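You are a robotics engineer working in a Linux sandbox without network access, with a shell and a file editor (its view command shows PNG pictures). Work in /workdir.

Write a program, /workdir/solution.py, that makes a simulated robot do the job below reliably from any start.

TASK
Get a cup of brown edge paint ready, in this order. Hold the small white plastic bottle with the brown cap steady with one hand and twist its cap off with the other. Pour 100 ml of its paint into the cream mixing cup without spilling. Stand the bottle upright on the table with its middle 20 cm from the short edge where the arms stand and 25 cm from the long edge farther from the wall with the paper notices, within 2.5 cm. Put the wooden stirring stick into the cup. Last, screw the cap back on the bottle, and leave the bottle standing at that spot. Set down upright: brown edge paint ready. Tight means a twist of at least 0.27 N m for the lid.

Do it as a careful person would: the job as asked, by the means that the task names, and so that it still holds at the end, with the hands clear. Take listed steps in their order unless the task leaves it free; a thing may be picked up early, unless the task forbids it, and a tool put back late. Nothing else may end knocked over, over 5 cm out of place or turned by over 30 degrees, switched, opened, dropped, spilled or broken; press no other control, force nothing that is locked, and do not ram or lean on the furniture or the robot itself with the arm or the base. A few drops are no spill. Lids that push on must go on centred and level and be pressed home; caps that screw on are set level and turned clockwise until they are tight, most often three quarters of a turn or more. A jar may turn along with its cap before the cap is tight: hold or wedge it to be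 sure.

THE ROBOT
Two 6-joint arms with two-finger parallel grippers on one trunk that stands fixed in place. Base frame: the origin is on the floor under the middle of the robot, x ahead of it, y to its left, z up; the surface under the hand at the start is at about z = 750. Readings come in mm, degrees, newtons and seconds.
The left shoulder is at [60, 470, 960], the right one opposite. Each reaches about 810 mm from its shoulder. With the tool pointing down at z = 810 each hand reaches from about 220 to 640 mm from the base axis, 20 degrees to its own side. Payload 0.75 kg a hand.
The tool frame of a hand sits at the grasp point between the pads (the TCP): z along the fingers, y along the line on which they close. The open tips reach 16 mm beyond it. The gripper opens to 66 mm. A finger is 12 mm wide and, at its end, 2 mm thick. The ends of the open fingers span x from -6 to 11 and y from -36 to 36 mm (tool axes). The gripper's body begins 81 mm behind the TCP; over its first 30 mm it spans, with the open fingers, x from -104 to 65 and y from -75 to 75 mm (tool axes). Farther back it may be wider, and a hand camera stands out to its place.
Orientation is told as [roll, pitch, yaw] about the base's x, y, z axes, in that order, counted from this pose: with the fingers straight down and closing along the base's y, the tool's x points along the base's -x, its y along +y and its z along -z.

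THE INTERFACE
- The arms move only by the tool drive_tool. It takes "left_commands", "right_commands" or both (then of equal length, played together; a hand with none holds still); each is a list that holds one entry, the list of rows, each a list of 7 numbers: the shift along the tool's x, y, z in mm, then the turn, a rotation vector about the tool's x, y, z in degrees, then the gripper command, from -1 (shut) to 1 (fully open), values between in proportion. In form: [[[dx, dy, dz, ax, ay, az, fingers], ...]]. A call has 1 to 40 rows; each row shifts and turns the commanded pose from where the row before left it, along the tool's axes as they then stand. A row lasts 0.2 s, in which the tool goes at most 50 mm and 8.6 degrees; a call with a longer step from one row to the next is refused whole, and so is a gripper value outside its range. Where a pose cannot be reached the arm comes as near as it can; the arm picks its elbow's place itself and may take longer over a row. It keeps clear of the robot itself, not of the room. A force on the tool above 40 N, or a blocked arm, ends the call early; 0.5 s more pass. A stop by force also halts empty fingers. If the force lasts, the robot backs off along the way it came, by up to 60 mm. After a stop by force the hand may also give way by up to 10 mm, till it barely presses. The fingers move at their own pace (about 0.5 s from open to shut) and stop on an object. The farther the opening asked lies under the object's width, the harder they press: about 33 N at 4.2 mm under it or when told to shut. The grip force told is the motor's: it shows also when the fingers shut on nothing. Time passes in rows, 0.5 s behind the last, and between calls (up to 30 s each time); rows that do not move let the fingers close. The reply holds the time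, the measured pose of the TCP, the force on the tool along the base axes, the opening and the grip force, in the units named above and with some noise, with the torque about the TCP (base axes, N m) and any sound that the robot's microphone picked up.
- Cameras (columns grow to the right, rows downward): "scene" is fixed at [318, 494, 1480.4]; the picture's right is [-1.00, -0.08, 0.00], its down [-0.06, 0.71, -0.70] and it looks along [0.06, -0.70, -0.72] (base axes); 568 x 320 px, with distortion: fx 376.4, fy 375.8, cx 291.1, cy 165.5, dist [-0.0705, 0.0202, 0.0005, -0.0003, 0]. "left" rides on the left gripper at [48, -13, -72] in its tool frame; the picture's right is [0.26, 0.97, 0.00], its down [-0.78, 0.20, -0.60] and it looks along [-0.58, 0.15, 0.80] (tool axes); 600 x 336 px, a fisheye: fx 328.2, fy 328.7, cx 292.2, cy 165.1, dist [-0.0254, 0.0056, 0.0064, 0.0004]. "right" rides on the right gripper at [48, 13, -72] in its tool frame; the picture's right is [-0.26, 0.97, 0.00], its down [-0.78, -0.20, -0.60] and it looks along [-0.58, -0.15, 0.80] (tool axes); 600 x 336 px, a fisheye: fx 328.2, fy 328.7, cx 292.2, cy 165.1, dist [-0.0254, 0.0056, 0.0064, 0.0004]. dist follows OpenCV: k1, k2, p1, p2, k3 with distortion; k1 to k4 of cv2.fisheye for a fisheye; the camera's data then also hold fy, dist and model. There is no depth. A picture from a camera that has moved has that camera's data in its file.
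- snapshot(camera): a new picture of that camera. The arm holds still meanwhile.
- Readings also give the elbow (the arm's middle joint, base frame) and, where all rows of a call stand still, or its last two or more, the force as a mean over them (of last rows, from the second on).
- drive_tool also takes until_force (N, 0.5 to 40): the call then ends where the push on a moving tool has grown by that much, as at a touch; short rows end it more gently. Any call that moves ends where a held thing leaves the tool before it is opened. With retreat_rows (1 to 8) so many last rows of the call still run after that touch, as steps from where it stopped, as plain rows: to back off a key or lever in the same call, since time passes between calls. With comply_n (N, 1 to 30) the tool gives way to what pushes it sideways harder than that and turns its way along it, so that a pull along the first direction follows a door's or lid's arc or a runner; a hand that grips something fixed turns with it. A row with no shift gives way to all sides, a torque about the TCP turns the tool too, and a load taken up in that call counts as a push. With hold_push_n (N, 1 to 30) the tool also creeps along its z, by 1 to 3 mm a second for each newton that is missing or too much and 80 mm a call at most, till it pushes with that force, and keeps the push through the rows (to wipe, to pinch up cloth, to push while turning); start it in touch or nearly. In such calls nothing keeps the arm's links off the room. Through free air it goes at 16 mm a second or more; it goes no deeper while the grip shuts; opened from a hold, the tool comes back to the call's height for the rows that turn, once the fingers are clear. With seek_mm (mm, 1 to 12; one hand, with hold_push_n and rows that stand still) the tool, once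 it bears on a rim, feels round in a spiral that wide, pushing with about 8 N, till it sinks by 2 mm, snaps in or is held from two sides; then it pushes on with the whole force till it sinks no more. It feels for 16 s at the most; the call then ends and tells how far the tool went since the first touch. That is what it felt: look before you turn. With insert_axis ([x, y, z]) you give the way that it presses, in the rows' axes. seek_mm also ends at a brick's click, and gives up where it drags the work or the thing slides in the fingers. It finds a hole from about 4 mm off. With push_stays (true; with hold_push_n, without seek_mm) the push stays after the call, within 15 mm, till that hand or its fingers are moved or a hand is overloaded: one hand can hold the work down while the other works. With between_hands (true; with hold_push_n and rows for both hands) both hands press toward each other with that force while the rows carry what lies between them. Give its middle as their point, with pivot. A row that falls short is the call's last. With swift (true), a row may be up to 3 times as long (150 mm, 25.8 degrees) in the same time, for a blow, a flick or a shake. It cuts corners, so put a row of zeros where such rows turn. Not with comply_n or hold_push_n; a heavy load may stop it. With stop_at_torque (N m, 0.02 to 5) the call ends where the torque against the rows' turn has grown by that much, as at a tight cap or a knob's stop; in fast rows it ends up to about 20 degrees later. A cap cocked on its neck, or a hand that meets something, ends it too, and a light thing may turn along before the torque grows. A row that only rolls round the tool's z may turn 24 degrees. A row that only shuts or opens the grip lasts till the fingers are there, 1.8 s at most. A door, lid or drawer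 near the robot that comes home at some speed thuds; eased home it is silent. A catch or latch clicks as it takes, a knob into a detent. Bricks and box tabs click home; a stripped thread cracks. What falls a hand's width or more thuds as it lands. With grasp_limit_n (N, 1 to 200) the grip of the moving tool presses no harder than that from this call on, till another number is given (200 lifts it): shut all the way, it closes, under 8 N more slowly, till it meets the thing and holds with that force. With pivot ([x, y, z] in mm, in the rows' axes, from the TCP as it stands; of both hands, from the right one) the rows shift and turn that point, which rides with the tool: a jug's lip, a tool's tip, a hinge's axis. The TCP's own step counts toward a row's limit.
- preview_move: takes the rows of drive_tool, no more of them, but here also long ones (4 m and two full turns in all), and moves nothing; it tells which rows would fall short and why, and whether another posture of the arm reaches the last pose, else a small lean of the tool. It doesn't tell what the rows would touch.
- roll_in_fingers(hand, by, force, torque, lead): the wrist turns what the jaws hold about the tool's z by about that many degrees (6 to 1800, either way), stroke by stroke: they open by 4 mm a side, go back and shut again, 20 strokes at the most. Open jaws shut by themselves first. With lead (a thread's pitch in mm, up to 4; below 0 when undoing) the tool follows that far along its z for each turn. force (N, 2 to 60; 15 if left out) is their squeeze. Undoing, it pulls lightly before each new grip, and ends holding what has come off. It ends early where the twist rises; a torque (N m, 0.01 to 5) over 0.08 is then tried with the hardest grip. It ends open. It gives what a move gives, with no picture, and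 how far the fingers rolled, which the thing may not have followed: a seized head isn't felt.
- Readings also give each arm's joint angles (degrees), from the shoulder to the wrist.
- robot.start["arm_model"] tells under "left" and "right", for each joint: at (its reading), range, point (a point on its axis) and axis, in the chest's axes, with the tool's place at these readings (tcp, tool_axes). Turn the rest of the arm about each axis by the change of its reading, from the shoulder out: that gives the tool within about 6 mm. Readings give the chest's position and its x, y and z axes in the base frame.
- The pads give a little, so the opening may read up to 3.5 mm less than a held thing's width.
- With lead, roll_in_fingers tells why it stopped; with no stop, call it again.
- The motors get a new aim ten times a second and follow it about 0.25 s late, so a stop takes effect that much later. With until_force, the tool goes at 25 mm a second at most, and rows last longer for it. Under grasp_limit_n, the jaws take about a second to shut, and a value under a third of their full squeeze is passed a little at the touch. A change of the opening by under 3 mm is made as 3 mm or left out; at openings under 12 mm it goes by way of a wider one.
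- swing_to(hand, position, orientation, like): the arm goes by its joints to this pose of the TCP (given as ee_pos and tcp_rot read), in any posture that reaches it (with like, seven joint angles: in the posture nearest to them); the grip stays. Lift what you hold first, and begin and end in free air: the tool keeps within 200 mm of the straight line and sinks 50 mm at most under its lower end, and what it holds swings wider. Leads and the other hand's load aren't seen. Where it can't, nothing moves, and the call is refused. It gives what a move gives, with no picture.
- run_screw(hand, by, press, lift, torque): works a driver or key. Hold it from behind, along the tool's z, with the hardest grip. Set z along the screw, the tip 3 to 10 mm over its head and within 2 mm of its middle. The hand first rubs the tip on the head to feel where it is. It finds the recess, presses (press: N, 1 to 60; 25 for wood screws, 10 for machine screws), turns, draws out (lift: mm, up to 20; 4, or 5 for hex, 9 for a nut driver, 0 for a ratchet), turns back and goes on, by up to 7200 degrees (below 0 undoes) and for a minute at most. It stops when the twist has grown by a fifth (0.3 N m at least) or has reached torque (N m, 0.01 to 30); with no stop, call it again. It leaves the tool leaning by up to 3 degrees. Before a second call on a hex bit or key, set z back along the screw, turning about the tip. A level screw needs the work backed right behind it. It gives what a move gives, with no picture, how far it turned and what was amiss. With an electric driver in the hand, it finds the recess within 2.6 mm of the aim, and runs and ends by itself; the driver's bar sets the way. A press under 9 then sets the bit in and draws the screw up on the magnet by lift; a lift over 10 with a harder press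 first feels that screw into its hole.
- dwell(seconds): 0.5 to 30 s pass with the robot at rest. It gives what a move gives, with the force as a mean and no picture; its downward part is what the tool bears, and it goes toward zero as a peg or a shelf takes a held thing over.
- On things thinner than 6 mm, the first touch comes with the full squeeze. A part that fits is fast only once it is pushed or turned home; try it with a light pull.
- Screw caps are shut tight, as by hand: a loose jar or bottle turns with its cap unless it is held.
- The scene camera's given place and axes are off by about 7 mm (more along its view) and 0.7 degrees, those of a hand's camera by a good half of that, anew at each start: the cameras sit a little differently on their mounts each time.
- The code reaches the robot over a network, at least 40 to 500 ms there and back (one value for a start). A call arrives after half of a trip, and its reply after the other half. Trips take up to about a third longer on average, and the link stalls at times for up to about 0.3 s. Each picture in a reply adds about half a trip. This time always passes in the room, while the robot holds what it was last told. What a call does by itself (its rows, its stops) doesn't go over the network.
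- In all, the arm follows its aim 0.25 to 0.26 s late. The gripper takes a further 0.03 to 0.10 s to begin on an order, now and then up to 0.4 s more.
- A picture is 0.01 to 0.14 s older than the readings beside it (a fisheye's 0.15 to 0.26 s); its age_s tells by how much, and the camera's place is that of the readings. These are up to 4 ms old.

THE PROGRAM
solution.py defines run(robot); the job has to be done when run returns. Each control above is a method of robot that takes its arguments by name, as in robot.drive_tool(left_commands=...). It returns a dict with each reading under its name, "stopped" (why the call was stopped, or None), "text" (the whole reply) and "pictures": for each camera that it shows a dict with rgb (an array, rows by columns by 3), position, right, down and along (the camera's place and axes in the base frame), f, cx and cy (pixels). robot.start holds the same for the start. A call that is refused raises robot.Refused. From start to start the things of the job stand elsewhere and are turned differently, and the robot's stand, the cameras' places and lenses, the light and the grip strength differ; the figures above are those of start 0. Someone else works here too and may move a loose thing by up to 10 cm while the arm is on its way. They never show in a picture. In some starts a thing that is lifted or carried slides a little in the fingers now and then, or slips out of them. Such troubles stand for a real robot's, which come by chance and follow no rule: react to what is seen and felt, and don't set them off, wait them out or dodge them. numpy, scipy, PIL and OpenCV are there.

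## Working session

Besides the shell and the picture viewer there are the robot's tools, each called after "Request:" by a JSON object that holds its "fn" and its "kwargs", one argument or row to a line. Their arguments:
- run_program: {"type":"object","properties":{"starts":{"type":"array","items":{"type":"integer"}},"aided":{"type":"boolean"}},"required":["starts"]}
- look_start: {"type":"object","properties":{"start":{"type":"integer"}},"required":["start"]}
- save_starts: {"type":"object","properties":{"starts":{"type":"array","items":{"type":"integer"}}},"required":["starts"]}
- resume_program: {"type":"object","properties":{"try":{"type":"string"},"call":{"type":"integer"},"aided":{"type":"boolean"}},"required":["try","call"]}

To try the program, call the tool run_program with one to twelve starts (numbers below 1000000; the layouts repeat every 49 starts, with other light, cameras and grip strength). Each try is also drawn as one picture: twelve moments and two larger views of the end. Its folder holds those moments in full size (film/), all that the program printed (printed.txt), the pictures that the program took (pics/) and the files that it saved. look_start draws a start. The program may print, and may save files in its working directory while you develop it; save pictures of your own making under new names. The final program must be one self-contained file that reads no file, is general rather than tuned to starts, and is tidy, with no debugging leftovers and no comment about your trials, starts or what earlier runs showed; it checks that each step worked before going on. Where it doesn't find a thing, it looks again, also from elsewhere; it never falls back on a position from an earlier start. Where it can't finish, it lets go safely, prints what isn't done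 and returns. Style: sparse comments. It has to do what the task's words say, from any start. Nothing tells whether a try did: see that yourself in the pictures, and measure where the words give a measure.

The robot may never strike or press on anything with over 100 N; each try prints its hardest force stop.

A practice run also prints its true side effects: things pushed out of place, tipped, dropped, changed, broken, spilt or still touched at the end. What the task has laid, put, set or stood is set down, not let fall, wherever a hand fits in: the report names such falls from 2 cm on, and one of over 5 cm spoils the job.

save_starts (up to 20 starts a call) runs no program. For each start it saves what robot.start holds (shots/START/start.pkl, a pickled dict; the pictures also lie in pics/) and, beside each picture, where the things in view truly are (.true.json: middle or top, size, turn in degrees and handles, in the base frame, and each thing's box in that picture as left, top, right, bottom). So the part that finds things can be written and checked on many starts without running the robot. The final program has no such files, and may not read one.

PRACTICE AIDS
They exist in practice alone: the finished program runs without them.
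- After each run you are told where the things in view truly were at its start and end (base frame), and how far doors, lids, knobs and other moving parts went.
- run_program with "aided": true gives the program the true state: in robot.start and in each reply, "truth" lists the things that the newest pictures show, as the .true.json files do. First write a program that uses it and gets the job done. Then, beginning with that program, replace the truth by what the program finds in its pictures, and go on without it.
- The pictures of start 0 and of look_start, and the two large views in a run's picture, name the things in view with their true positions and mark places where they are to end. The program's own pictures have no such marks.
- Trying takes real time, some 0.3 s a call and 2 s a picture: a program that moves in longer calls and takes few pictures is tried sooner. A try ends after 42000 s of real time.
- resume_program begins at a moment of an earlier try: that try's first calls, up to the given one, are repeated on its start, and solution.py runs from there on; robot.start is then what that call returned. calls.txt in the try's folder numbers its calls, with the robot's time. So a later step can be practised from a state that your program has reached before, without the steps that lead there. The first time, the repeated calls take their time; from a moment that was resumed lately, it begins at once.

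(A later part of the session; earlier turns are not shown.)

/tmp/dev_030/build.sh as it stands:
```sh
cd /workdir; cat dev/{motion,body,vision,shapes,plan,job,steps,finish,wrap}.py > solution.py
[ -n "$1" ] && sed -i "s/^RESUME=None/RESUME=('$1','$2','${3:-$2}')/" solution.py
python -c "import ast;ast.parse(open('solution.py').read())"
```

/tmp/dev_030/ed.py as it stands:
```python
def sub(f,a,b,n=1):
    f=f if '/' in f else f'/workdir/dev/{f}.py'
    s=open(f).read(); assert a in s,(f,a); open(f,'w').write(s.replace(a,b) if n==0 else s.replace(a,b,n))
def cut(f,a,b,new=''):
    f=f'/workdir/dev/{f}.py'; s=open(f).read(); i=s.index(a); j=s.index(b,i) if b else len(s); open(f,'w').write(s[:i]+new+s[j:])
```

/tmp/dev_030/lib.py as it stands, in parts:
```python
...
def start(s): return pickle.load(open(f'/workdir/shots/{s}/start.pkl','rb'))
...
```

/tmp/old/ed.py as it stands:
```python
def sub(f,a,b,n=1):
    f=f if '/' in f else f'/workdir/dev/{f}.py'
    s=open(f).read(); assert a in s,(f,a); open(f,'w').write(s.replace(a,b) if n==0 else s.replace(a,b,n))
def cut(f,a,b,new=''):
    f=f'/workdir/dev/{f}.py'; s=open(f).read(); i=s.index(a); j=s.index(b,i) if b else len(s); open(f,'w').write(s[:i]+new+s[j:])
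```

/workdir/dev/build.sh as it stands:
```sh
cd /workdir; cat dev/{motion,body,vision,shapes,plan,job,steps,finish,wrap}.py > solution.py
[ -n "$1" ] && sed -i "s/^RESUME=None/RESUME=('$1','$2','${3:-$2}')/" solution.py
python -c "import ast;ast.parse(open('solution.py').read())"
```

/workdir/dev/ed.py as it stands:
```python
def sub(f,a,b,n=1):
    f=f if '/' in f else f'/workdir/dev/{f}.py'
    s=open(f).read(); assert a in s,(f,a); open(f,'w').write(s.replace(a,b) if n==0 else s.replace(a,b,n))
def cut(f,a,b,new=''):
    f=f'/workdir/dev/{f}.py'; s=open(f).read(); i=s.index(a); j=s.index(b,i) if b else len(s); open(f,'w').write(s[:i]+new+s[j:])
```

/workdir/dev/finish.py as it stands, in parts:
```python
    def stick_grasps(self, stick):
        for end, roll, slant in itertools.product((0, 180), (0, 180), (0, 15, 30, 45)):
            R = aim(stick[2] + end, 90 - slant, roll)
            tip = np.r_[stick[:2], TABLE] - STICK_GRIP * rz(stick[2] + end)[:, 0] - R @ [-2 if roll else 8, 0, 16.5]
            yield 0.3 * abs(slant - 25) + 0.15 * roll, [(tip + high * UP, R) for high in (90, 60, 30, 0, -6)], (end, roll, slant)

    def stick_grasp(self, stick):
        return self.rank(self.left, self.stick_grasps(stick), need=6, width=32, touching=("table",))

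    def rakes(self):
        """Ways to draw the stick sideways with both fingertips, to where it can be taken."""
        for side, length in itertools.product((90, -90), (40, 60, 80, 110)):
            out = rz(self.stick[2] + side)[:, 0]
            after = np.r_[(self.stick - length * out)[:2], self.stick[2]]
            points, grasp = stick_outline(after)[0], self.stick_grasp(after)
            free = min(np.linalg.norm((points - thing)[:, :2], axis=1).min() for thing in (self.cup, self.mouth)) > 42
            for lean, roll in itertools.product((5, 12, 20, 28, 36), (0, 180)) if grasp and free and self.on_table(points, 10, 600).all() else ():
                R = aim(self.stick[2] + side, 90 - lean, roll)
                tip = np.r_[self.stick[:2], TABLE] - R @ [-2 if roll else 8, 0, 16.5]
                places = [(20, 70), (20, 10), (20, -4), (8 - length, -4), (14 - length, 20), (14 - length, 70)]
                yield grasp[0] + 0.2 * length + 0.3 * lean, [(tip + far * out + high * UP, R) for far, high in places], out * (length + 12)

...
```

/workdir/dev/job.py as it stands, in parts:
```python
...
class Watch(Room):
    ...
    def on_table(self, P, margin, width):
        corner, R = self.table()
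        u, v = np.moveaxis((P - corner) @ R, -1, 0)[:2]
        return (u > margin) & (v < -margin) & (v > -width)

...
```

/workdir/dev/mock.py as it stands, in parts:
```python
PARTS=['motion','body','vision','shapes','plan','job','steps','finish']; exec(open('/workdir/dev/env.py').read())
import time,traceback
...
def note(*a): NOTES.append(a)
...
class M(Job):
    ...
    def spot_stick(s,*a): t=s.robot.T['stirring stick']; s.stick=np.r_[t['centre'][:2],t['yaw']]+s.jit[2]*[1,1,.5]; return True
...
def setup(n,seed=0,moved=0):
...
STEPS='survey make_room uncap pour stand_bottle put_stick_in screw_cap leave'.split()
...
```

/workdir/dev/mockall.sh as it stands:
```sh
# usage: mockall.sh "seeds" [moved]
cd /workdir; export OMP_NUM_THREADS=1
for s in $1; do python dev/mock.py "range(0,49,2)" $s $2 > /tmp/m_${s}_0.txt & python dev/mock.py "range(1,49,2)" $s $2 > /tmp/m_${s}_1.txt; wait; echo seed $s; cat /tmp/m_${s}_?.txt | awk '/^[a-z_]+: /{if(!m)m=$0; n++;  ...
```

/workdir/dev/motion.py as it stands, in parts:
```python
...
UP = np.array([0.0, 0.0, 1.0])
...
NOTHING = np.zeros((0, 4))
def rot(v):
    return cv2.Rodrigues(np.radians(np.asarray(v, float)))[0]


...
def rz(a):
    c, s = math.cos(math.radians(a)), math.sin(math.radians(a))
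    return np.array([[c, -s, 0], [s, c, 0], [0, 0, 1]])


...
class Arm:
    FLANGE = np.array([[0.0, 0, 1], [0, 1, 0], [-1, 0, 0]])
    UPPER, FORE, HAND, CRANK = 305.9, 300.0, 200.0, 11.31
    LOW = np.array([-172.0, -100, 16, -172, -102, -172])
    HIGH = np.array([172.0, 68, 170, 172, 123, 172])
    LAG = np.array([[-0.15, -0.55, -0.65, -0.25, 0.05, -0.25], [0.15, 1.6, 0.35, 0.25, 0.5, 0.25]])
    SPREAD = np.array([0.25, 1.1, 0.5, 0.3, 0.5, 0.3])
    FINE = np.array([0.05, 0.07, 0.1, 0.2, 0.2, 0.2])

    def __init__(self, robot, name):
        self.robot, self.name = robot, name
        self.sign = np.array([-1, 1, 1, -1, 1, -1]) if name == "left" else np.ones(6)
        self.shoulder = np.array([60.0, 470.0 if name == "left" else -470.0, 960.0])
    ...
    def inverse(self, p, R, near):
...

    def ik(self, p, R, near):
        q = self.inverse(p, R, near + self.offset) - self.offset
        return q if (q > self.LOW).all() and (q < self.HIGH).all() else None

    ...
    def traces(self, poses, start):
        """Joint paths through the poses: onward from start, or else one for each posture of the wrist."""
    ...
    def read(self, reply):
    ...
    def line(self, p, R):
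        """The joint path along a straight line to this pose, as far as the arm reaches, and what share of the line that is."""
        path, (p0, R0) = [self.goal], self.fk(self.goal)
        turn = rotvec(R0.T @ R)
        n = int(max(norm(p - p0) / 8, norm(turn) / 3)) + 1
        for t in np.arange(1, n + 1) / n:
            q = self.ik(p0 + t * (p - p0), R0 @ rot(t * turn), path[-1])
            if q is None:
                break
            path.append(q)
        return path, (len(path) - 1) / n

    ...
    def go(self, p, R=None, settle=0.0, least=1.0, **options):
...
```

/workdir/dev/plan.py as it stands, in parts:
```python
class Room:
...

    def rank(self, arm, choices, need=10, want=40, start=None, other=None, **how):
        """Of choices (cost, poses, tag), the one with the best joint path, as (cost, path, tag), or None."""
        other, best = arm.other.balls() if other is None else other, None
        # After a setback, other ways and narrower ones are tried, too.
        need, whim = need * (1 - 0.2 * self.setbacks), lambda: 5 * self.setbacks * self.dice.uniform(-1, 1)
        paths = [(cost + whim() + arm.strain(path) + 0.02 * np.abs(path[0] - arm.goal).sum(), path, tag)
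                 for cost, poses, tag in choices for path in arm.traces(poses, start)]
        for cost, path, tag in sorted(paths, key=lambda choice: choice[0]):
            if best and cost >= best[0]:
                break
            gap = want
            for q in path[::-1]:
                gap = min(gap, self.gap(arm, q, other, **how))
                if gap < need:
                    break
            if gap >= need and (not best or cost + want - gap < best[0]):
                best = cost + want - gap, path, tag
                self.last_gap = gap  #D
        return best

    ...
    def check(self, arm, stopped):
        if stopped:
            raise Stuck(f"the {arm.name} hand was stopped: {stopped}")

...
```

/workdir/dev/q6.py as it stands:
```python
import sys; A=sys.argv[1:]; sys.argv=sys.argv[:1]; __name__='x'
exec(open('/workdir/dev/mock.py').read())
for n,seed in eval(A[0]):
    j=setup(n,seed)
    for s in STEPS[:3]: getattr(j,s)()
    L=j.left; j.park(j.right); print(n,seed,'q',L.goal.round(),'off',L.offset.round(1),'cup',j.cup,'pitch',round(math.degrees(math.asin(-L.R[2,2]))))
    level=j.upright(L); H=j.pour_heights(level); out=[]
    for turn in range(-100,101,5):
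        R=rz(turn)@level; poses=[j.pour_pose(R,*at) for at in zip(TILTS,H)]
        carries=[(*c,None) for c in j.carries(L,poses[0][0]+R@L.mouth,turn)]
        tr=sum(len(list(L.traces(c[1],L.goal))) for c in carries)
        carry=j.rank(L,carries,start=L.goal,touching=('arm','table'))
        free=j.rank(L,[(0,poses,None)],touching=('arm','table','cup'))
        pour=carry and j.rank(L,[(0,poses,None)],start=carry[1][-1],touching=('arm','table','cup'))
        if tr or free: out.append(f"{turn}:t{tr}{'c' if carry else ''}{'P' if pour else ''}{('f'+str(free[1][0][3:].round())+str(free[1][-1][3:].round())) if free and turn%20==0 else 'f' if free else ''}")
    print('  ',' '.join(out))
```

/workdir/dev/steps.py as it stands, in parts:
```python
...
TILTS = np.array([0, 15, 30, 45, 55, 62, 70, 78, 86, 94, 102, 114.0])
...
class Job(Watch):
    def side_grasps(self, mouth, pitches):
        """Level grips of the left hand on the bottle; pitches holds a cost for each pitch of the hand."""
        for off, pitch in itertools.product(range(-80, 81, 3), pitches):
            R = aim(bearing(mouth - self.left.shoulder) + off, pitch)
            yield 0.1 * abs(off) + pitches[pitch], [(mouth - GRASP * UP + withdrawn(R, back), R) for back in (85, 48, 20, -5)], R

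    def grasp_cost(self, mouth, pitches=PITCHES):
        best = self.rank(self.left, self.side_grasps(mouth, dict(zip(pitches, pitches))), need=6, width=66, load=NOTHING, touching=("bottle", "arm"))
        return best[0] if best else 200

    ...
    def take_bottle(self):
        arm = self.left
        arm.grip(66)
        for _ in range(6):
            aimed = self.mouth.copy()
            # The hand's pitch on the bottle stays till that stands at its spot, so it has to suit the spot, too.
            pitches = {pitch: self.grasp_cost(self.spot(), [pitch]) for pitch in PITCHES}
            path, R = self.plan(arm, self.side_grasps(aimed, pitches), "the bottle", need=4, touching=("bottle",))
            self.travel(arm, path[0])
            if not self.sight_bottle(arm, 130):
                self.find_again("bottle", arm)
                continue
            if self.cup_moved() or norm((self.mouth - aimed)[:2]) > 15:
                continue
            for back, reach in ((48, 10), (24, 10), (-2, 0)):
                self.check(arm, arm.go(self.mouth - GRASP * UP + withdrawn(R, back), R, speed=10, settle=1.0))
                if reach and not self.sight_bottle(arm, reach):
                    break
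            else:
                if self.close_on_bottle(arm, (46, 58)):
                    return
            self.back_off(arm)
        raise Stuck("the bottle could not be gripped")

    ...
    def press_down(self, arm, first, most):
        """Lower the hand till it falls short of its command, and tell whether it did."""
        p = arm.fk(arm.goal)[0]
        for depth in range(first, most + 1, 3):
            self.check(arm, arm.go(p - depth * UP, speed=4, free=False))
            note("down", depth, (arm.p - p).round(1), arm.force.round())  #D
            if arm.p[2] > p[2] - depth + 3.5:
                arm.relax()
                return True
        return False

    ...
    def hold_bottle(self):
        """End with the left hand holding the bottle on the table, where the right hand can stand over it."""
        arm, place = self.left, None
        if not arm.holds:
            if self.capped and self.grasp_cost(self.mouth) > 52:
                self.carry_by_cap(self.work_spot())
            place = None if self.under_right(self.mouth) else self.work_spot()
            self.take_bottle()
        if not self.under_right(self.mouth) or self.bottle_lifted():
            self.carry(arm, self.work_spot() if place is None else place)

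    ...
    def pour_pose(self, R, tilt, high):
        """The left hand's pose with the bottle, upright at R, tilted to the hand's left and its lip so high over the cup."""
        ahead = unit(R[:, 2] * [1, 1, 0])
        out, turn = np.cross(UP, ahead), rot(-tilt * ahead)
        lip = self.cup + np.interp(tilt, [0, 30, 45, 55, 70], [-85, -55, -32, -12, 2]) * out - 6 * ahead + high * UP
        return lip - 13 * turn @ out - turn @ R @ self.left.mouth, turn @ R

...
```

```bash
cd /workdir; python - <<'E'
import pickle
s=pickle.load(open('/workdir/shots/0/start.pkl','rb'))
m=s['arm_model']['left']
print([j['range'] for j in (m['joints'] if 'joints' in m else m)])
E
cat >> dev/q6.py <<'E'
    if n==9:
      for turn in(-20,0,10,20,30,40):
        R=rz(turn)@level; print(turn,[tuple(L.inverse(*j.pour_pose(R,*at),L.goal)[1:3].round().astype(int).tolist()) for at in zip(TILTS,H)])
      print(H)
E
OMP_NUM_THREADS=1 python dev/q6.py "[(9,2)]"; python - <<'E'
import pickle,glob,numpy as np
for d in sorted(glob.glob('/workdir/runs/030*')):
    log=pickle.load(open(d+'/log.pkl','rb'))
    J=np.array([o['left_joint angles'] for n,k,o in log.values() if 'left_ee_pos' in o]); print(J[:,1].max(),J[:,3].min(),end=' | ')
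E
```

```text
9 2 q [-60.  50.  98.  -5. -51.   0.] off [-0.9 -1.2  1.4  2.8  1.7  0.8] cup [590.56 -82.29 840.  ] pitch 9
   -35:t2c -30:t2c -25:t2c -20:t2c -15:t2c -10:t2c -5:t2c 0:t2c 5:t2c 10:t1c
-20 [(61, 61), (63, 60), (64, 58), (66, 53), (68, 47), (71, 44), (71, 42), (72, 41), (72, 40), (73, 39), (73, 38), (74, 36)]
0 [(62, 59), (64, 58), (65, 57), (64, 57), (64, 55), (66, 54), (66, 53), (66, 53), (67, 53), (67, 52), (67, 52), (66, 52)]
10 [(66, 51), (67, 50), (68, 50), (66, 52), (65, 52), (67, 51), (66, 52), (67, 51), (67, 51), (67, 51), (67, 51), (66, 52)]
20 [(74, 34), (75, 34), (75, 35), (72, 40), (69, 44), (71, 44), (69, 45), (70, 45), (70, 45), (70, 45), (70, 46), (69, 47)]
30 [(85, 11), (86, 11), (86, 11), (86, 11), (79, 24), (80, 25), (77, 30), (78, 29), (78, 30), (77, 30), (77, 32), (74, 35)]
40 [(85, 11), (86, 11), (86, 11), (85, 11), (85, 11), (86, 11), (86, 11), (86, 11), (86, 11), (86, 11), (86, 11), (86, 11)]
[90.   77.5  65.   64.17 64.17 46.   46.   33.6  27.2  20.   16.   16.  ]
61.7 46.2 | 66.6 29.1 | 66.6 34.7 | 59.2 56.2 | 61.6 41.9 | 67.7 46.7 | 63.0 47.4 | 55.0 62.8 | 56.1 57.2 | 54.0 47.3 | Traceback (most recent call last):
  File "<stdin>", line 4, in <module>
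TypeError: string indices must be integers, not 'str'
```

```bash
cd /workdir; python - <<'E'
import pickle
s=pickle.load(open('/workdir/shots/0/start.pkl','rb'))
m=s['arm_model']['left']
print(str(m)[:900])
E
```

```text
{'at': [61.05, 20.73, 0.0, 64.35, -0.03, 95.64, 60.96], 'range': [[-175.0, 175.0], [-104.0, 70.0], [0.0, 0.0], [2.0, 178.0], [-175.0, 175.0], [-105.0, 126.0], [-175.0, 175.0]], 'point': [[60.0, 470.0, -48.0], [60.0, 470.0, 0.0], [60.0, 470.0, 0.0], [138.4, 328.3, 259.5], [234.8, 154.0, 276.6], [283.0, 66.8, 285.2], [282.4, 68.0, 180.5]], 'axis': [[0.0, 0.0, -1.0], [0.8751, 0.484, 0.0], [0.0, 0.0, 0.0], [0.8751, 0.484, 0.0], [-0.4822, 0.8718, -0.0857], [0.875, 0.484, 0.0006], [0.0056, -0.0113, 0.9999]], 'slides': [False, False, False, False, False, False, False], 'tcp': [282.0, 69.0, 85.5], 'tool_axes': [[-1.0, 0.0008, 0.0048], [0.0008, 0.9999, 0.0113], [-0.0048, 0.0113, -0.9999]]}
```

```bash
cd /workdir; cat > /tmp/e4.py <<'E'
import sys; sys.path.insert(0,'/workdir/dev')
from ed import *
sub('motion','''    def ik(self, p, R, near):
        q = self.inverse(p, R, near + self.offset) - self.offset
        return q if (q > self.LOW).all() and (q < self.HIGH).all() else None''','''    def ik(self, p, R, near, slack=0.0):
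        q = self.inverse(p, R, near + self.offset) - self.offset
        return q if (q > self.LOW - slack).all() and (q < self.HIGH + slack).all() else None''')
sub('motion','R0 @ rot(t * turn), path[-1])','R0 @ rot(t * turn), path[-1], 1.4)')
sub('motion','np.array([172.0, 68, 170','np.array([172.0, 68.5, 170')
sub('plan','start=None, other=None, **how):','start=None, other=None, bent=0, **how):')
sub('plan','''for path in arm.traces(poses, start)]''','''for path in arm.traces(poses, start) if bent * path[-1][4] >= 0]''')
sub('plan','''the one with the best joint path, as (cost, path, tag), or None."""''','''the one with the best joint path, as (cost, path, tag), or None; bent asks for a side of the wrist."""''')
sub('steps','''        best = self.rank(self.left, self.side_grasps(mouth, dict(zip(pitches, pitches))), need=6, width=66, load=NOTHING, touching=("bottle", "arm"))''',
'''        grasps = self.side_grasps(mouth, dict(zip(pitches, pitches)))
        best = self.rank(self.left, grasps, need=6, bent=-1, width=66, load=NOTHING, touching=("bottle", "arm"))''')
sub('steps','''"the bottle", need=4, touching''','''"the bottle", need=4, bent=-1, touching''')
sub('steps','''self.check(arm, arm.go(p - depth * UP, speed=4, free=False))
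            note("down", depth, (arm.p - p).round(1), arm.force.round())  #D
            if arm.p[2] > p[2] - depth + 3.5:''','''self.check(arm, arm.go(p - depth * UP, least=0, speed=4, free=False))
            note("down", depth, (arm.p - p).round(1), arm.force.round())  #D
            if arm.p[2] > p[2] - depth + 3.5:''')
sub('steps','self.grasp_cost(self.mouth) > 52','self.grasp_cost(self.mouth) > 48')
E
python /tmp/e4.py; cat > dev/q7.py <<'E'
import sys; A=sys.argv[1:]; sys.argv=sys.argv[:1]; __name__='x'
exec(open('/workdir/dev/mock.py').read())
for n,seed in eval(A[0]):
    j=setup(n,seed); m0=j.m0.copy()
    for s in STEPS[:5]: getattr(j,s)()
    j.spot_stick(); L=j.left
    print(n,seed,'stick',j.stick.round(),'cup',j.cup[:2].round(),'bottle',j.mouth[:2].round(),'was',m0[:2].round(),L.offset.round(1),'grasp',bool(j.stick_grasp(j.stick)))
    for touching in(('table',),('table','cup'),('table','bottle'),('table','cup','bottle')):
        g=j.rank(L,j.stick_grasps(j.stick),need=-30,width=32,touching=touching); gap=j.last_gap
        L.width=60; r=j.rank(L,j.rakes(),need=-30,touching=touching)
        print('  ',touching,'grasp',g and (round(g[0]),round(gap),g[2]),'rakes',len(list(j.rakes())),r and (round(r[0]),round(j.last_gap),r[2].round(),r[1][2].round()))
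E
OMP_NUM_THREADS=1 python dev/q7.py "[(36,0),(36,2),(36,4),(12,0),(21,0),(24,0),(44,0)]"
```

```text
36 0 stick [ 296. -141.   51.] cup [492.  25.] bottle [ 450. -140.] was [ 414. -121.] [0. 0. 0. 0. 0. 0.] grasp False
   ('table',) grasp None rakes 0 None
   ('table', 'cup') grasp None rakes 0 None
   ('table', 'bottle') grasp None rakes 0 None
   ('table', 'cup', 'bottle') grasp None rakes 0 None
36 2 stick [ 291. -145.   51.] cup [498.  24.] bottle [ 450. -140.] was [ 416. -116.] [-0.9  0.1  1.8  2.3  3.7 -3.1] grasp False
   ('table',) grasp None rakes 0 None
   ('table', 'cup') grasp None rakes 0 None
   ('table', 'bottle') grasp None rakes 0 None
   ('table', 'cup', 'bottle') grasp None rakes 0 None
36 4 stick [ 296. -137.   51.] cup [497.  21.] bottle [ 450. -140.] was [ 414. -118.] [ 0.2 -0.6 -0.7  1.1  2.5  1.9] grasp True
   ('table',) grasp (50, 19, (180, 0, 45)) rakes 0 None
   ('table', 'cup') grasp (50, 19, (180, 0, 45)) rakes 0 None
   ('table', 'bottle') grasp (28, 40, (180, 0, 30)) rakes 0 None
   ('table', 'cup', 'bottle') grasp (28, 40, (180, 0, 30)) rakes 0 None
12 0 stick [249. -85. -73.] cup [416.  34.] bottle [400. -90.] was [ 419. -143.] [0. 0. 0. 0. 0. 0.] grasp False
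   ('table',) grasp (50, -2, (0, 0, 15)) rakes 30 (70, 23, array([-50., -15.,   0.]), array([-70.,  65.,  40., -12.,  77.,  96.]))
   ('table', 'cup') grasp (50, -2, (0, 0, 15)) rakes 30 (70, 23, array([-50., -15.,   0.]), array([-70.,  65.,  40., -12.,  77.,  96.]))
   ('table', 'bottle') grasp (50, -2, (0, 0, 15)) rakes 30 (70, 23, array([-50., -15.,   0.]), array([-70.,  65.,  40., -12.,  77.,  96.]))
   ('table', 'cup', 'bottle') grasp (50, -2, (0, 0, 15)) rakes 30 (70, 23, array([-50., -15.,   0.]), array([-70.,  65.,  40., -12.,  77.,  96.]))
21 0 stick [ 369.  -68. -165.] cup [568. -48.] bottle [ 400. -140.] was [ 305. -244.] [0. 0. 0. 0. 0. 0.] grasp False
   ('table',) grasp None rakes 40 (52, 40, array([ 13., -50.,   0.]), array([-57.,  52.,  73., 152., -22.,  41.]))
   ('table', 'cup') grasp None rakes 40 (52, 40, array([ 13., -50.,   0.]), array([-57.,  52.,  73., 152., -22.,  41.]))
   ('table', 'bottle') grasp None rakes 40 (28, 40, array([ 13., -50.,   0.]), array([-58.,  56.,  61., -13.,  36.,  26.]))
   ('table', 'cup', 'bottle') grasp None rakes 40 (28, 40, array([ 13., -50.,   0.]), array([-58.,  56.,  61., -13.,  36.,  26.]))
24 0 stick [347. -83.  45.] cup [518.  61.] bottle [ 450. -140.] was [ 433. -209.] [0. 0. 0. 0. 0. 0.] grasp False
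   ('table',) grasp None rakes 10 (32, 40, array([ 37., -37.,   0.]), array([-66.,  54.,  70.,  29.,  25., -44.]))
   ('table', 'cup') grasp None rakes 10 (32, 40, array([ 37., -37.,   0.]), array([-66.,  54.,  70.,  29.,  25., -44.]))
   ('table', 'bottle') grasp None rakes 10 (27, 40, array([ 37., -37.,   0.]), array([-65.,  57.,  60.,  15.,  38., -30.]))
   ('table', 'cup', 'bottle') grasp None rakes 10 (27, 40, array([ 37., -37.,   0.]), array([-65.,  57.,  60.,  15.,  38., -30.]))
44 0 stick [249. -67. 110.] cup [555. -79.] bottle [400. -90.] was [ 298. -211.] [0. 0. 0. 0. 0. 0.] grasp False
   ('table',) grasp (48, -2, (180, 0, 15)) rakes 30 (47, 40, array([-68., -25.,   0.]), array([-72.,  59.,  51.,  -5.,  70.,  90.]))
   ('table', 'cup') grasp (48, -2, (180, 0, 15)) rakes 30 (47, 40, array([-68., -25.,   0.]), array([-72.,  59.,  51.,  -5.,  70.,  90.]))
   ('table', 'bottle') grasp (48, -2, (180, 0, 15)) rakes 30 (42, 40, array([-68., -25.,   0.]), array([-66.,  60.,  51., 159., -72., -79.]))
   ('table', 'cup', 'bottle') grasp (48, -2, (180, 0, 15)) rakes 30 (42, 40, array([-68., -25.,   0.]), array([-66.,  60.,  51., 159., -72., -79.]))
```

```bash
cd /workdir; cat > /tmp/e5.py <<'E'
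import sys; sys.path.insert(0,'/workdir/dev')
from ed import *
sub('finish','(40, 60, 80, 110)','(25, 40, 60, 80, 110)')
sub('finish','''            for lean, roll in itertools.product((5, 12, 20, 28, 36), (0, 180)) if grasp and free and self.on_table(points, 10, 600).all() else ():''',
'''            overhang = 1 - self.on_table(points, 0, 600).mean()
            for lean, roll in itertools.product((5, 12, 20, 28, 36), (0, 180)) if grasp and free and overhang < 0.38 else ():''')
sub('finish','''yield grasp[0] + 0.2 * length + 0.3 * lean, [''','''yield grasp[0] + 0.2 * length + 0.3 * lean + 60 * overhang, [''')
E
python /tmp/e5.py; bash dev/mockall.sh "2 1 5"; grep -h "RAKE\|CUP" /tmp/m_2_?.txt | cut -c1-200
```

```text
seed 2
seed 1
seed 5
12  7 | CUP left 82 [18. 30.] bottle:67/40 P:29,25/40(330, 210, 18) CARRY:39/23 RAKE:71/20 bottle:67/24
24  5 | CARRY:6/40 P:26,24/40(300, 210, 16) CARRY:31/23 RAKE:30/40
36  5 | P:24,23/40(300, 210, 16) CARRY:44/23 RAKE:88/12
44  5 | P:28,24/40(285, 210, 20) CARRY:24/23 RAKE:49/20
15  7 | CUP left 81 [30. 17.] P:24,16/40(330, 210, 8) CARRY:50/36 bottle:63/25
21  5 | CARRY:6/40 P:25,27/40(300, 210, 18) CARRY:23/23 RAKE:47/28
33  7 | CUP left 90 [30. 17.] CARRY:6/40 bottle:64/40 P:25,18/40(315, 210, 10) CARRY:71/19 bottle:82/31
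```

```bash
cd /workdir; bash dev/build.sh
```

```text
(no output)
```

Request:
{"fn": "run_program", "kwargs": {
  "starts": [4912,4933,4936,4925,4915,4909,4928,4944],
  "aided": true
}}

```text
start 4912: the program ran to its end; ended at 621 s after 324 calls; force stops 0; side effects: none; picture: runs/032_start4912/film.png
truly, at the start (base frame, mm): brown paint bottle middle [419.0, -143.0, 824.0], turned 48.0 degrees; mixing cup middle [398.0, 4.0, 795.0], turned 11.0 degrees; steel table top [830.0, -220.0, 750.0], turned -90.0 degrees; stirring stick middle [249.0, -85.0, 752.0], turned -73.0 degrees; lid middle [419.0, -143.0, 893.0], turned 48.0 degrees; leather tab middle [378.0, -317.0, 761.0], turned 74.0 degrees; leather tab middle [385.0, -340.0, 763.0], turned 6.0 degrees; leather tab middle [408.0, -299.0, 758.0], turned -36.0 degrees; leather tab middle [409.0, -277.0, 757.0], turned 5.0 degrees; leather tab middle [388.0, -325.0, 759.0], turned -56.0 degrees; leather tab middle [419.0, -258.0, 758.0], turned 1.0 degrees; leather tab middle [416.0, -268.0, 756.0], turned -33.0 degrees; leather tab middle [414.0, -295.0, 757.0], turned 11.0 degrees; leather tab middle [362.0, -342.0, 761.0], turned -64.0 degrees; leather tab middle [382.0, -270.0, 754.0], turned 33.0 degrees; leather tab middle [378.0, -334.0, 758.0], turned 43.0 degrees
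truly, at the end (base frame, mm): brown paint bottle middle [408.0, -88.0, 824.0], turned 62.0 degrees; mixing cup middle [414.0, 31.0, 795.0], turned 19.0 degrees; steel table top [830.0, -220.0, 750.0], turned -90.0 degrees; stirring stick middle [430.0, 39.0, 820.0], turned -143.0 degrees; pink paint box flap middle [264.0, -452.0, 807.0], turned to -0.0 degrees (shut 0.0, open 115.0); edge paint box middle [260.0, -494.0, 788.0], turned -95.0 degrees; pink box roller middle [258.0, -524.0, 794.0], turned to 0.0 degrees (shut 0.0, open 360.0); round bamboo stand middle [274.0, -499.0, 759.0], turned -90.0 degrees; leather tab middle [240.0, -368.0, 751.0], turned -58.0 degrees; leather tab middle [325.0, -418.0, 755.0], turned -63.0 degrees; leather tab middle [321.0, -375.0, 760.0], turned -30.0 degrees; leather tab middle [319.0, -396.0, 754.0], turned -45.0 degrees; leather tab middle [343.0, -399.0, 759.0], turned -43.0 degrees; leather tab middle [332.0, -376.0, 758.0], turned 3.0 degrees; leather tab middle [323.0, -382.0, 753.0], turned -13.0 degrees; leather tab middle [344.0, -436.0, 755.0], turned -35.0 degrees
truly, parts that move: pink paint box flap turns from 0 (shut) to 115 (open) degrees: -0 at the start, -0 to -0 on the way, -0 at the end; pink box roller turns from 0 (shut) to 360 (open) degrees: 0 at the start, 0 to 0 on the way, 0 at the end
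survey 0; make_room 34; uncap 67; pour 118; stand_bottle 196; put_stick_in 210; screw_cap 257; [261 0.46] leave 311; Brown edge paint ready.

start 4933: the program ran to its end; ended at 516 s after 369 calls; force stops 0; side effects: none; picture: runs/032_start4933/film.png
truly, at the start (base frame, mm): brown paint bottle middle [351.0, -265.0, 824.0], turned -45.0 degrees; mixing cup middle [449.0, -18.0, 795.0], turned 76.0 degrees; steel table top [880.0, -270.0, 750.0], turned -90.0 degrees; stirring stick middle [350.0, -152.0, 752.0], turned 120.0 degrees; lid middle [351.0, -265.0, 893.0], turned -45.0 degrees; pink paint box flap middle [314.0, -502.0, 807.0], turned to -0.0 degrees (shut 0.0, open 115.0); leather tab middle [371.0, -425.0, 760.0], turned -30.0 degrees; leather tab middle [382.0, -426.0, 758.0], turned 3.0 degrees; leather tab middle [412.0, -392.0, 761.0], turned -64.0 degrees; edge paint box middle [310.0, -544.0, 788.0], turned -95.0 degrees; leather tab middle [391.0, -395.0, 758.0], turned 54.0 degrees; leather tab middle [393.0, -449.0, 759.0], turned -43.0 degrees; leather tab middle [435.0, -390.0, 763.0], turned 6.0 degrees; leather tab middle [420.0, -419.0, 759.0], turned 14.0 degrees; leather tab middle [393.0, -425.0, 756.0], turned 56.0 degrees; leather tab middle [391.0, -445.0, 756.0], turned 31.0 degrees
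truly, at the end (base frame, mm): brown paint bottle middle [454.0, -140.0, 824.0], turned -4.0 degrees; mixing cup middle [477.0, -1.0, 795.0], turned 74.0 degrees; stirring stick middle [492.0, 7.0, 819.0], turned 27.0 degrees; pink paint box flap middle [314.0, -502.0, 807.0], turned to -0.0 degrees (shut 0.0, open 115.0); edge paint box middle [310.0, -544.0, 788.0], turned -95.0 degrees; leather tab middle [290.0, -418.0, 751.0], turned -58.0 degrees; pink box roller middle [308.0, -574.0, 794.0], turned to 0.0 degrees (shut 0.0, open 360.0); leather tab middle [274.0, -343.0, 751.0], turned -88.0 degrees; leather tab middle [296.0, -336.0, 751.0], turned -66.0 degrees; leather tab middle [371.0, -425.0, 760.0], turned -30.0 degrees; leather tab middle [320.0, -347.0, 751.0], turned -68.0 degrees; round bamboo stand middle [324.0, -549.0, 759.0], turned -90.0 degrees; leather tab middle [369.0, -446.0, 754.0], turned -45.0 degrees; leather tab middle [382.0, -426.0, 758.0], turned 3.0 degrees; leather tab middle [373.0, -432.0, 753.0], turned -13.0 degrees; leather tab middle [375.0, -468.0, 755.0], turned -63.0 degrees
truly, parts that move: pink paint box flap turns from 0 (shut) to 115 (open) degrees: -0 at the start, -0 to -0 on the way, -0 at the end; pink box roller turns from 0 (shut) to 360 (open) degrees: 0 at the start, 0 to 0 on the way, 0 at the end
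survey 0; make_room 26; uncap 50; pour 161; stand_bottle 246; put_stick_in 261; screw_cap 302; [259 0.44] leave 356; Brown edge paint ready.

start 4936: the program ran to its end; ended at 419 s after 264 calls; force stops 0; side effects: none; picture: runs/032_start4936/film.png
truly, at the start (base frame, mm): brown paint bottle middle [414.0, -121.0, 824.0], turned 23.0 degrees; mixing cup middle [492.0, 25.0, 795.0], turned 37.0 degrees; steel table top [880.0, -270.0, 750.0], turned -90.0 degrees; stirring stick middle [296.0, -141.0, 752.0], turned 51.0 degrees; lid middle [414.0, -121.0, 893.0], turned 23.0 degrees; leather tab middle [469.0, -308.0, 758.0], turned 1.0 degrees; leather tab middle [449.0, -274.0, 751.0], turned -45.0 degrees; leather tab middle [432.0, -320.0, 754.0], turned 33.0 degrees; leather tab middle [466.0, -318.0, 756.0], turned -33.0 degrees; leather tab middle [459.0, -327.0, 757.0], turned 5.0 degrees; leather tab middle [420.0, -325.0, 752.0], turned 75.0 degrees; leather tab middle [389.0, -322.0, 751.0], turned -40.0 degrees; leather tab middle [397.0, -336.0, 753.0], turned -79.0 degrees; leather tab middle [476.0, -303.0, 753.0], turned 3.0 degrees; leather tab middle [458.0, -349.0, 758.0], turned -36.0 degrees; leather tab middle [428.0, -367.0, 761.0], turned 74.0 degrees
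truly, at the end (base frame, mm): brown paint bottle middle [455.0, -139.0, 824.0], turned 33.0 degrees; mixing cup middle [492.0, 25.0, 795.0], turned 36.0 degrees; steel table top [880.0, -270.0, 750.0], turned -90.0 degrees; stirring stick middle [328.0, -185.0, 752.0], turned 51.0 degrees; pink paint box flap middle [314.0, -502.0, 807.0], turned to -0.0 degrees (shut 0.0, open 115.0); edge paint box middle [310.0, -544.0, 788.0], turned -95.0 degrees; pink box roller middle [308.0, -574.0, 794.0], turned to 0.0 degrees (shut 0.0, open 360.0); leather tab middle [290.0, -418.0, 751.0], turned -58.0 degrees; leather tab middle [274.0, -343.0, 751.0], turned -88.0 degrees; leather tab middle [296.0, -336.0, 751.0], turned -66.0 degrees; round bamboo stand middle [324.0, -548.0, 759.0], turned -90.0 degrees; leather tab middle [371.0, -425.0, 760.0], turned -30.0 degrees; leather tab middle [320.0, -347.0, 751.0], turned -68.0 degrees; leather tab middle [369.0, -446.0, 754.0], turned -45.0 degrees; leather tab middle [382.0, -426.0, 758.0], turned 3.0 degrees; leather tab middle [375.0, -468.0, 755.0], turned -63.0 degrees
truly, parts that move: pink paint box flap turns from 0 (shut) to 115 (open) degrees: -0 at the start, -0 to -0 on the way, -0 at the end; pink box roller turns from 0 (shut) to 360 (open) degrees: 0 at the start, 0 to 0 on the way, 0 at the end
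survey 0; make_room 34; uncap 34; pour 98; stand_bottle 186; put_stick_in 203; put_stick_in: the left hand finds no clear way to the stick
put_stick_in: the left hand cannot reach [ 392. -110.  777.]
put_stick_in: the left hand finds no clear way to the stick
put_stick_in: the left hand finds no clear way to the stick
give_up 245; Not done: put the stick into the cup
Not done: screw the cap back on
Not done: leave the bottle at its spot

start 4925: the program ran to its end; ended at 642 s after 350 calls; force stops 0; side effects: none; picture: runs/032_start4925/film.png
truly, at the start (base frame, mm): brown paint bottle middle [363.0, -204.0, 824.0], turned 102.0 degrees; mixing cup middle [409.0, 17.0, 795.0], turned -170.0 degrees; steel table top [830.0, -270.0, 750.0], turned -90.0 degrees; stirring stick middle [314.0, -23.0, 752.0], turned 125.0 degrees; lid middle [363.0, -204.0, 893.0], turned 102.0 degrees; leather tab middle [339.0, -322.0, 751.0], turned -40.0 degrees; leather tab middle [347.0, -336.0, 753.0], turned -79.0 degrees; leather tab middle [382.0, -320.0, 754.0], turned 33.0 degrees; leather tab middle [370.0, -325.0, 752.0], turned 75.0 degrees; leather tab middle [378.0, -367.0, 761.0], turned 74.0 degrees; leather tab middle [399.0, -274.0, 751.0], turned -45.0 degrees; leather tab middle [419.0, -308.0, 758.0], turned 1.0 degrees; leather tab middle [409.0, -327.0, 757.0], turned 5.0 degrees; leather tab middle [270.0, -347.0, 751.0], turned -68.0 degrees; leather tab middle [416.0, -318.0, 756.0], turned -33.0 degrees; leather tab middle [365.0, -348.0, 751.0], turned -96.0 degrees
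truly, at the end (base frame, mm): brown paint bottle middle [405.0, -144.0, 824.0], turned 140.0 degrees; mixing cup middle [414.0, 16.0, 795.0], turned -169.0 degrees; stirring stick middle [398.0, 22.0, 819.0], turned 158.0 degrees; pink paint box flap middle [264.0, -502.0, 807.0], turned to -0.0 degrees (shut 0.0, open 115.0); edge paint box middle [260.0, -544.0, 788.0], turned -95.0 degrees; pink box roller middle [258.0, -574.0, 794.0], turned to 0.0 degrees (shut 0.0, open 360.0); leather tab middle [240.0, -418.0, 751.0], turned -58.0 degrees; leather tab middle [321.0, -425.0, 760.0], turned -30.0 degrees; leather tab middle [319.0, -446.0, 754.0], turned -45.0 degrees; leather tab middle [332.0, -426.0, 758.0], turned 3.0 degrees; leather tab middle [224.0, -343.0, 751.0], turned -88.0 degrees; leather tab middle [329.0, -428.0, 755.0], turned -7.0 degrees; leather tab middle [323.0, -432.0, 753.0], turned -13.0 degrees; leather tab middle [325.0, -468.0, 755.0], turned -63.0 degrees; leather tab middle [270.0, -347.0, 751.0], turned -68.0 degrees; leather tab middle [326.0, -402.0, 754.0], turned 37.0 degrees
truly, parts that move: pink paint box flap turns from 0 (shut) to 115 (open) degrees: -0 at the start, -0 to -0 on the way, -0 at the end; pink box roller turns from 0 (shut) to 360 (open) degrees: 0 at the start, 0 to 0 on the way, 0 at the end
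survey 0; make_room 30; uncap 30; pour 99; stand_bottle 172; put_stick_in 225; screw_cap 281; [262 0.46] leave 337; Brown edge paint ready.

start 4915: the program ran to its end; ended at 429 s after 300 calls; force stops 0; side effects: none; picture: runs/032_start4915/film.png
truly, at the start (base frame, mm): brown paint bottle middle [307.0, -112.0, 824.0], turned 148.0 degrees; mixing cup middle [384.0, 34.0, 795.0], turned 3.0 degrees; steel table top [830.0, -220.0, 750.0], turned -90.0 degrees; stirring stick middle [266.0, 78.0, 752.0], turned -141.0 degrees; lid middle [307.0, -112.0, 893.0], turned 148.0 degrees; leather tab middle [419.0, -258.0, 758.0], turned 1.0 degrees; leather tab middle [399.0, -224.0, 751.0], turned -45.0 degrees; leather tab middle [382.0, -270.0, 754.0], turned 33.0 degrees; leather tab middle [416.0, -268.0, 756.0], turned -33.0 degrees; leather tab middle [409.0, -277.0, 757.0], turned 5.0 degrees; leather tab middle [370.0, -275.0, 752.0], turned 75.0 degrees; leather tab middle [339.0, -273.0, 751.0], turned -40.0 degrees; leather tab middle [347.0, -286.0, 753.0], turned -79.0 degrees; leather tab middle [426.0, -254.0, 753.0], turned 3.0 degrees; leather tab middle [408.0, -272.0, 752.0], turned 15.0 degrees; leather tab middle [408.0, -299.0, 758.0], turned -36.0 degrees
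truly, at the end (base frame, mm): brown paint bottle middle [408.0, -96.0, 824.0], turned -160.0 degrees; mixing cup middle [399.0, 65.0, 795.0], turned -7.0 degrees; steel table top [830.0, -220.0, 750.0], turned -90.0 degrees; stirring stick middle [411.0, 77.0, 819.0], turned 50.0 degrees; pink paint box flap middle [264.0, -452.0, 807.0], turned to -0.0 degrees (shut 0.0, open 115.0); pink box roller middle [258.0, -524.0, 794.0], turned to 0.0 degrees (shut 0.0, open 360.0); edge paint box middle [260.0, -494.0, 788.0], turned -95.0 degrees; round bamboo stand middle [274.0, -499.0, 759.0], turned -90.0 degrees; leather tab middle [240.0, -368.0, 751.0], turned -58.0 degrees; leather tab middle [325.0, -418.0, 755.0], turned -63.0 degrees; leather tab middle [319.0, -396.0, 754.0], turned -45.0 degrees; leather tab middle [321.0, -375.0, 760.0], turned -30.0 degrees; leather tab middle [344.0, -436.0, 755.0], turned -35.0 degrees; leather tab middle [343.0, -399.0, 759.0], turned -43.0 degrees; leather tab middle [339.0, -423.0, 752.0], turned 10.0 degrees; leather tab middle [334.0, -406.0, 752.0], turned 20.0 degrees
truly, parts that move: pink paint box flap turns from 0 (shut) to 115 (open) degrees: -0 at the start, -0 to -0 on the way, -0 at the end; pink box roller turns from 0 (shut) to 360 (open) degrees: 0 at the start, 0 to 0 on the way, 0 at the end
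survey 0; make_room 30; uncap 53; pour 106; stand_bottle 178; put_stick_in 190; screw_cap 239; [262 0.49] leave 287; Brown edge paint ready.

start 4909: the program ran to its end; ended at 409 s after 310 calls; force stops 0; side effects: none; picture: runs/032_start4909/film.png
truly, at the start (base frame, mm): brown paint bottle middle [367.0, -65.0, 824.0], turned -109.0 degrees; mixing cup middle [591.0, -82.0, 795.0], turned 139.0 degrees; steel table top [880.0, -220.0, 750.0], turned -90.0 degrees; stirring stick middle [353.0, 70.0, 752.0], turned 154.0 degrees; lid middle [367.0, -65.0, 893.0], turned -109.0 degrees; leather tab middle [389.0, -272.0, 751.0], turned -40.0 degrees; leather tab middle [397.0, -286.0, 753.0], turned -79.0 degrees; leather tab middle [320.0, -297.0, 751.0], turned -68.0 degrees; leather tab middle [296.0, -286.0, 751.0], turned -66.0 degrees; leather tab middle [420.0, -275.0, 752.0], turned 75.0 degrees; leather tab middle [432.0, -270.0, 754.0], turned 33.0 degrees; leather tab middle [428.0, -317.0, 761.0], turned 74.0 degrees; leather tab middle [449.0, -224.0, 751.0], turned -45.0 degrees; leather tab middle [415.0, -298.0, 751.0], turned -96.0 degrees; leather tab middle [274.0, -293.0, 751.0], turned -88.0 degrees; leather tab middle [469.0, -258.0, 758.0], turned 1.0 degrees
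truly, at the end (base frame, mm): brown paint bottle middle [455.0, -88.0, 824.0], turned -121.0 degrees; mixing cup middle [591.0, -82.0, 795.0], turned 139.0 degrees; steel table top [880.0, -220.0, 750.0], turned -90.0 degrees; stirring stick middle [592.0, -66.0, 819.0], turned 86.0 degrees; pink paint box flap middle [314.0, -452.0, 807.0], turned to -0.0 degrees (shut 0.0, open 115.0); edge paint box middle [310.0, -494.0, 788.0], turned -95.0 degrees; pink box roller middle [308.0, -524.0, 794.0], turned to 0.0 degrees (shut 0.0, open 360.0); leather tab middle [290.0, -368.0, 751.0], turned -58.0 degrees; round bamboo stand middle [324.0, -498.0, 759.0], turned -90.0 degrees; leather tab middle [371.0, -375.0, 760.0], turned -30.0 degrees; leather tab middle [369.0, -396.0, 754.0], turned -45.0 degrees; leather tab middle [375.0, -418.0, 755.0], turned -63.0 degrees; leather tab middle [274.0, -293.0, 751.0], turned -88.0 degrees; leather tab middle [373.0, -382.0, 753.0], turned -13.0 degrees; leather tab middle [382.0, -376.0, 758.0], turned 3.0 degrees; leather tab middle [384.0, -406.0, 752.0], turned 20.0 degrees
truly, parts that move: pink paint box flap turns from 0 (shut) to 115 (open) degrees: -0 at the start, -0 to -0 on the way, -0 at the end; pink box roller turns from 0 (shut) to 360 (open) degrees: 0 at the start, 0 to 0 on the way, 0 at the end
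survey 0; make_room 30; uncap 30; pour 91; stand_bottle 177; put_stick_in 192; screw_cap 241; [262 0.44] leave 297; Brown edge paint ready.

start 4928: the program ran to its end; ended at 513 s after 393 calls; force stops 0; side effects: none; picture: runs/032_start4928/film.png
truly, at the start (base frame, mm): brown paint bottle middle [523.0, -122.0, 824.0], turned 179.0 degrees; mixing cup middle [452.0, 20.0, 795.0], turned 13.0 degrees; steel table top [830.0, -220.0, 750.0], turned -90.0 degrees; stirring stick middle [283.0, -12.0, 752.0], turned 178.0 degrees; lid middle [523.0, -122.0, 893.0], turned 179.0 degrees; leather tab middle [419.0, -258.0, 758.0], turned 1.0 degrees; leather tab middle [399.0, -224.0, 751.0], turned -45.0 degrees; leather tab middle [382.0, -270.0, 754.0], turned 33.0 degrees; leather tab middle [416.0, -268.0, 756.0], turned -33.0 degrees; leather tab middle [409.0, -277.0, 757.0], turned 5.0 degrees; leather tab middle [370.0, -275.0, 752.0], turned 75.0 degrees; leather tab middle [339.0, -273.0, 751.0], turned -40.0 degrees; leather tab middle [347.0, -286.0, 753.0], turned -79.0 degrees; leather tab middle [426.0, -254.0, 753.0], turned 3.0 degrees; leather tab middle [378.0, -317.0, 761.0], turned 74.0 degrees; leather tab middle [408.0, -299.0, 758.0], turned -36.0 degrees
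truly, at the end (base frame, mm): brown paint bottle middle [406.0, -92.0, 824.0], turned 161.0 degrees; mixing cup middle [452.0, 20.0, 795.0], turned 13.0 degrees; stirring stick middle [454.0, 37.0, 819.0], turned 85.0 degrees; pink paint box flap middle [264.0, -452.0, 807.0], turned to -0.0 degrees (shut 0.0, open 115.0); edge paint box middle [260.0, -494.0, 788.0], turned -95.0 degrees; pink box roller middle [258.0, -524.0, 794.0], turned to 0.0 degrees (shut 0.0, open 360.0); round bamboo stand middle [274.0, -499.0, 759.0], turned -90.0 degrees; leather tab middle [240.0, -368.0, 751.0], turned -58.0 degrees; leather tab middle [325.0, -418.0, 755.0], turned -63.0 degrees; leather tab middle [321.0, -375.0, 760.0], turned -30.0 degrees; leather tab middle [319.0, -396.0, 754.0], turned -45.0 degrees; leather tab middle [343.0, -399.0, 759.0], turned -43.0 degrees; leather tab middle [332.0, -376.0, 758.0], turned 3.0 degrees; leather tab middle [344.0, -436.0, 755.0], turned -35.0 degrees; leather tab middle [323.0, -382.0, 753.0], turned -13.0 degrees; leather tab middle [334.0, -406.0, 752.0], turned 20.0 degrees
truly, parts that move: pink paint box flap turns from 0 (shut) to 115 (open) degrees: -0 at the start, -0 to -0 on the way, -0 at the end; pink box roller turns from 0 (shut) to 360 (open) degrees: 0 at the start, 0 to 0 on the way, 0 at the end
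survey 0; make_room 26; uncap 26; uncap: the right hand was stopped: stopped in row 7 (right hand): the held thing left the tool; the commanded pose is now the measured one
pour 197; stand_bottle 288; put_stick_in 298; screw_cap 329; [263 0.49] leave 380; Brown edge paint ready.

start 4944: the program ran to its end; ended at 436 s after 292 calls; force stops 0; side effects: none; picture: runs/032_start4944/film.png
truly, at the start (base frame, mm): brown paint bottle middle [298.0, -211.0, 824.0], turned 56.0 degrees; mixing cup middle [555.0, -79.0, 795.0], turned -34.0 degrees; steel table top [830.0, -220.0, 750.0], turned -90.0 degrees; stirring stick middle [249.0, -67.0, 752.0], turned 110.0 degrees; lid middle [298.0, -211.0, 893.0], turned 56.0 degrees; leather tab middle [399.0, -224.0, 751.0], turned -45.0 degrees; leather tab middle [339.0, -272.0, 751.0], turned -40.0 degrees; leather tab middle [419.0, -258.0, 758.0], turned 1.0 degrees; leather tab middle [246.0, -286.0, 751.0], turned -66.0 degrees; leather tab middle [382.0, -270.0, 754.0], turned 33.0 degrees; leather tab middle [270.0, -297.0, 751.0], turned -68.0 degrees; leather tab middle [347.0, -286.0, 753.0], turned -79.0 degrees; leather tab middle [370.0, -275.0, 752.0], turned 75.0 degrees; leather tab middle [426.0, -253.0, 753.0], turned 3.0 degrees; leather tab middle [224.0, -293.0, 751.0], turned -88.0 degrees; leather tab middle [416.0, -268.0, 756.0], turned -33.0 degrees
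truly, at the end (base frame, mm): brown paint bottle middle [411.0, -88.0, 824.0], turned 77.0 degrees; mixing cup middle [555.0, -79.0, 795.0], turned -34.0 degrees; stirring stick middle [567.0, -91.0, 819.0], turned -45.0 degrees; pink paint box flap middle [264.0, -452.0, 807.0], turned to -0.0 degrees (shut 0.0, open 115.0); edge paint box middle [260.0, -494.0, 788.0], turned -95.0 degrees; pink box roller middle [258.0, -524.0, 794.0], turned to 0.0 degrees (shut 0.0, open 360.0); round bamboo stand middle [274.0, -498.0, 759.0], turned -90.0 degrees; leather tab middle [240.0, -368.0, 751.0], turned -58.0 degrees; leather tab middle [325.0, -418.0, 755.0], turned -63.0 degrees; leather tab middle [319.0, -396.0, 754.0], turned -45.0 degrees; leather tab middle [321.0, -375.0, 760.0], turned -30.0 degrees; leather tab middle [343.0, -399.0, 759.0], turned -43.0 degrees; leather tab middle [332.0, -376.0, 758.0], turned 3.0 degrees; leather tab middle [344.0, -436.0, 755.0], turned -35.0 degrees; leather tab middle [323.0, -382.0, 753.0], turned -13.0 degrees; leather tab middle [334.0, -406.0, 752.0], turned 20.0 degrees
truly, parts that move: pink paint box flap turns from 0 (shut) to 115 (open) degrees: -0 at the start, -0 to -0 on the way, -0 at the end; pink box roller turns from 0 (shut) to 360 (open) degrees: 0 at the start, 0 to 0 on the way, 0 at the end
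survey 0; make_room 32; uncap 32; pour 90; stand_bottle 174; put_stick_in 184; screw_cap 229; [261 0.46] leave 279; Brown edge paint ready.
```

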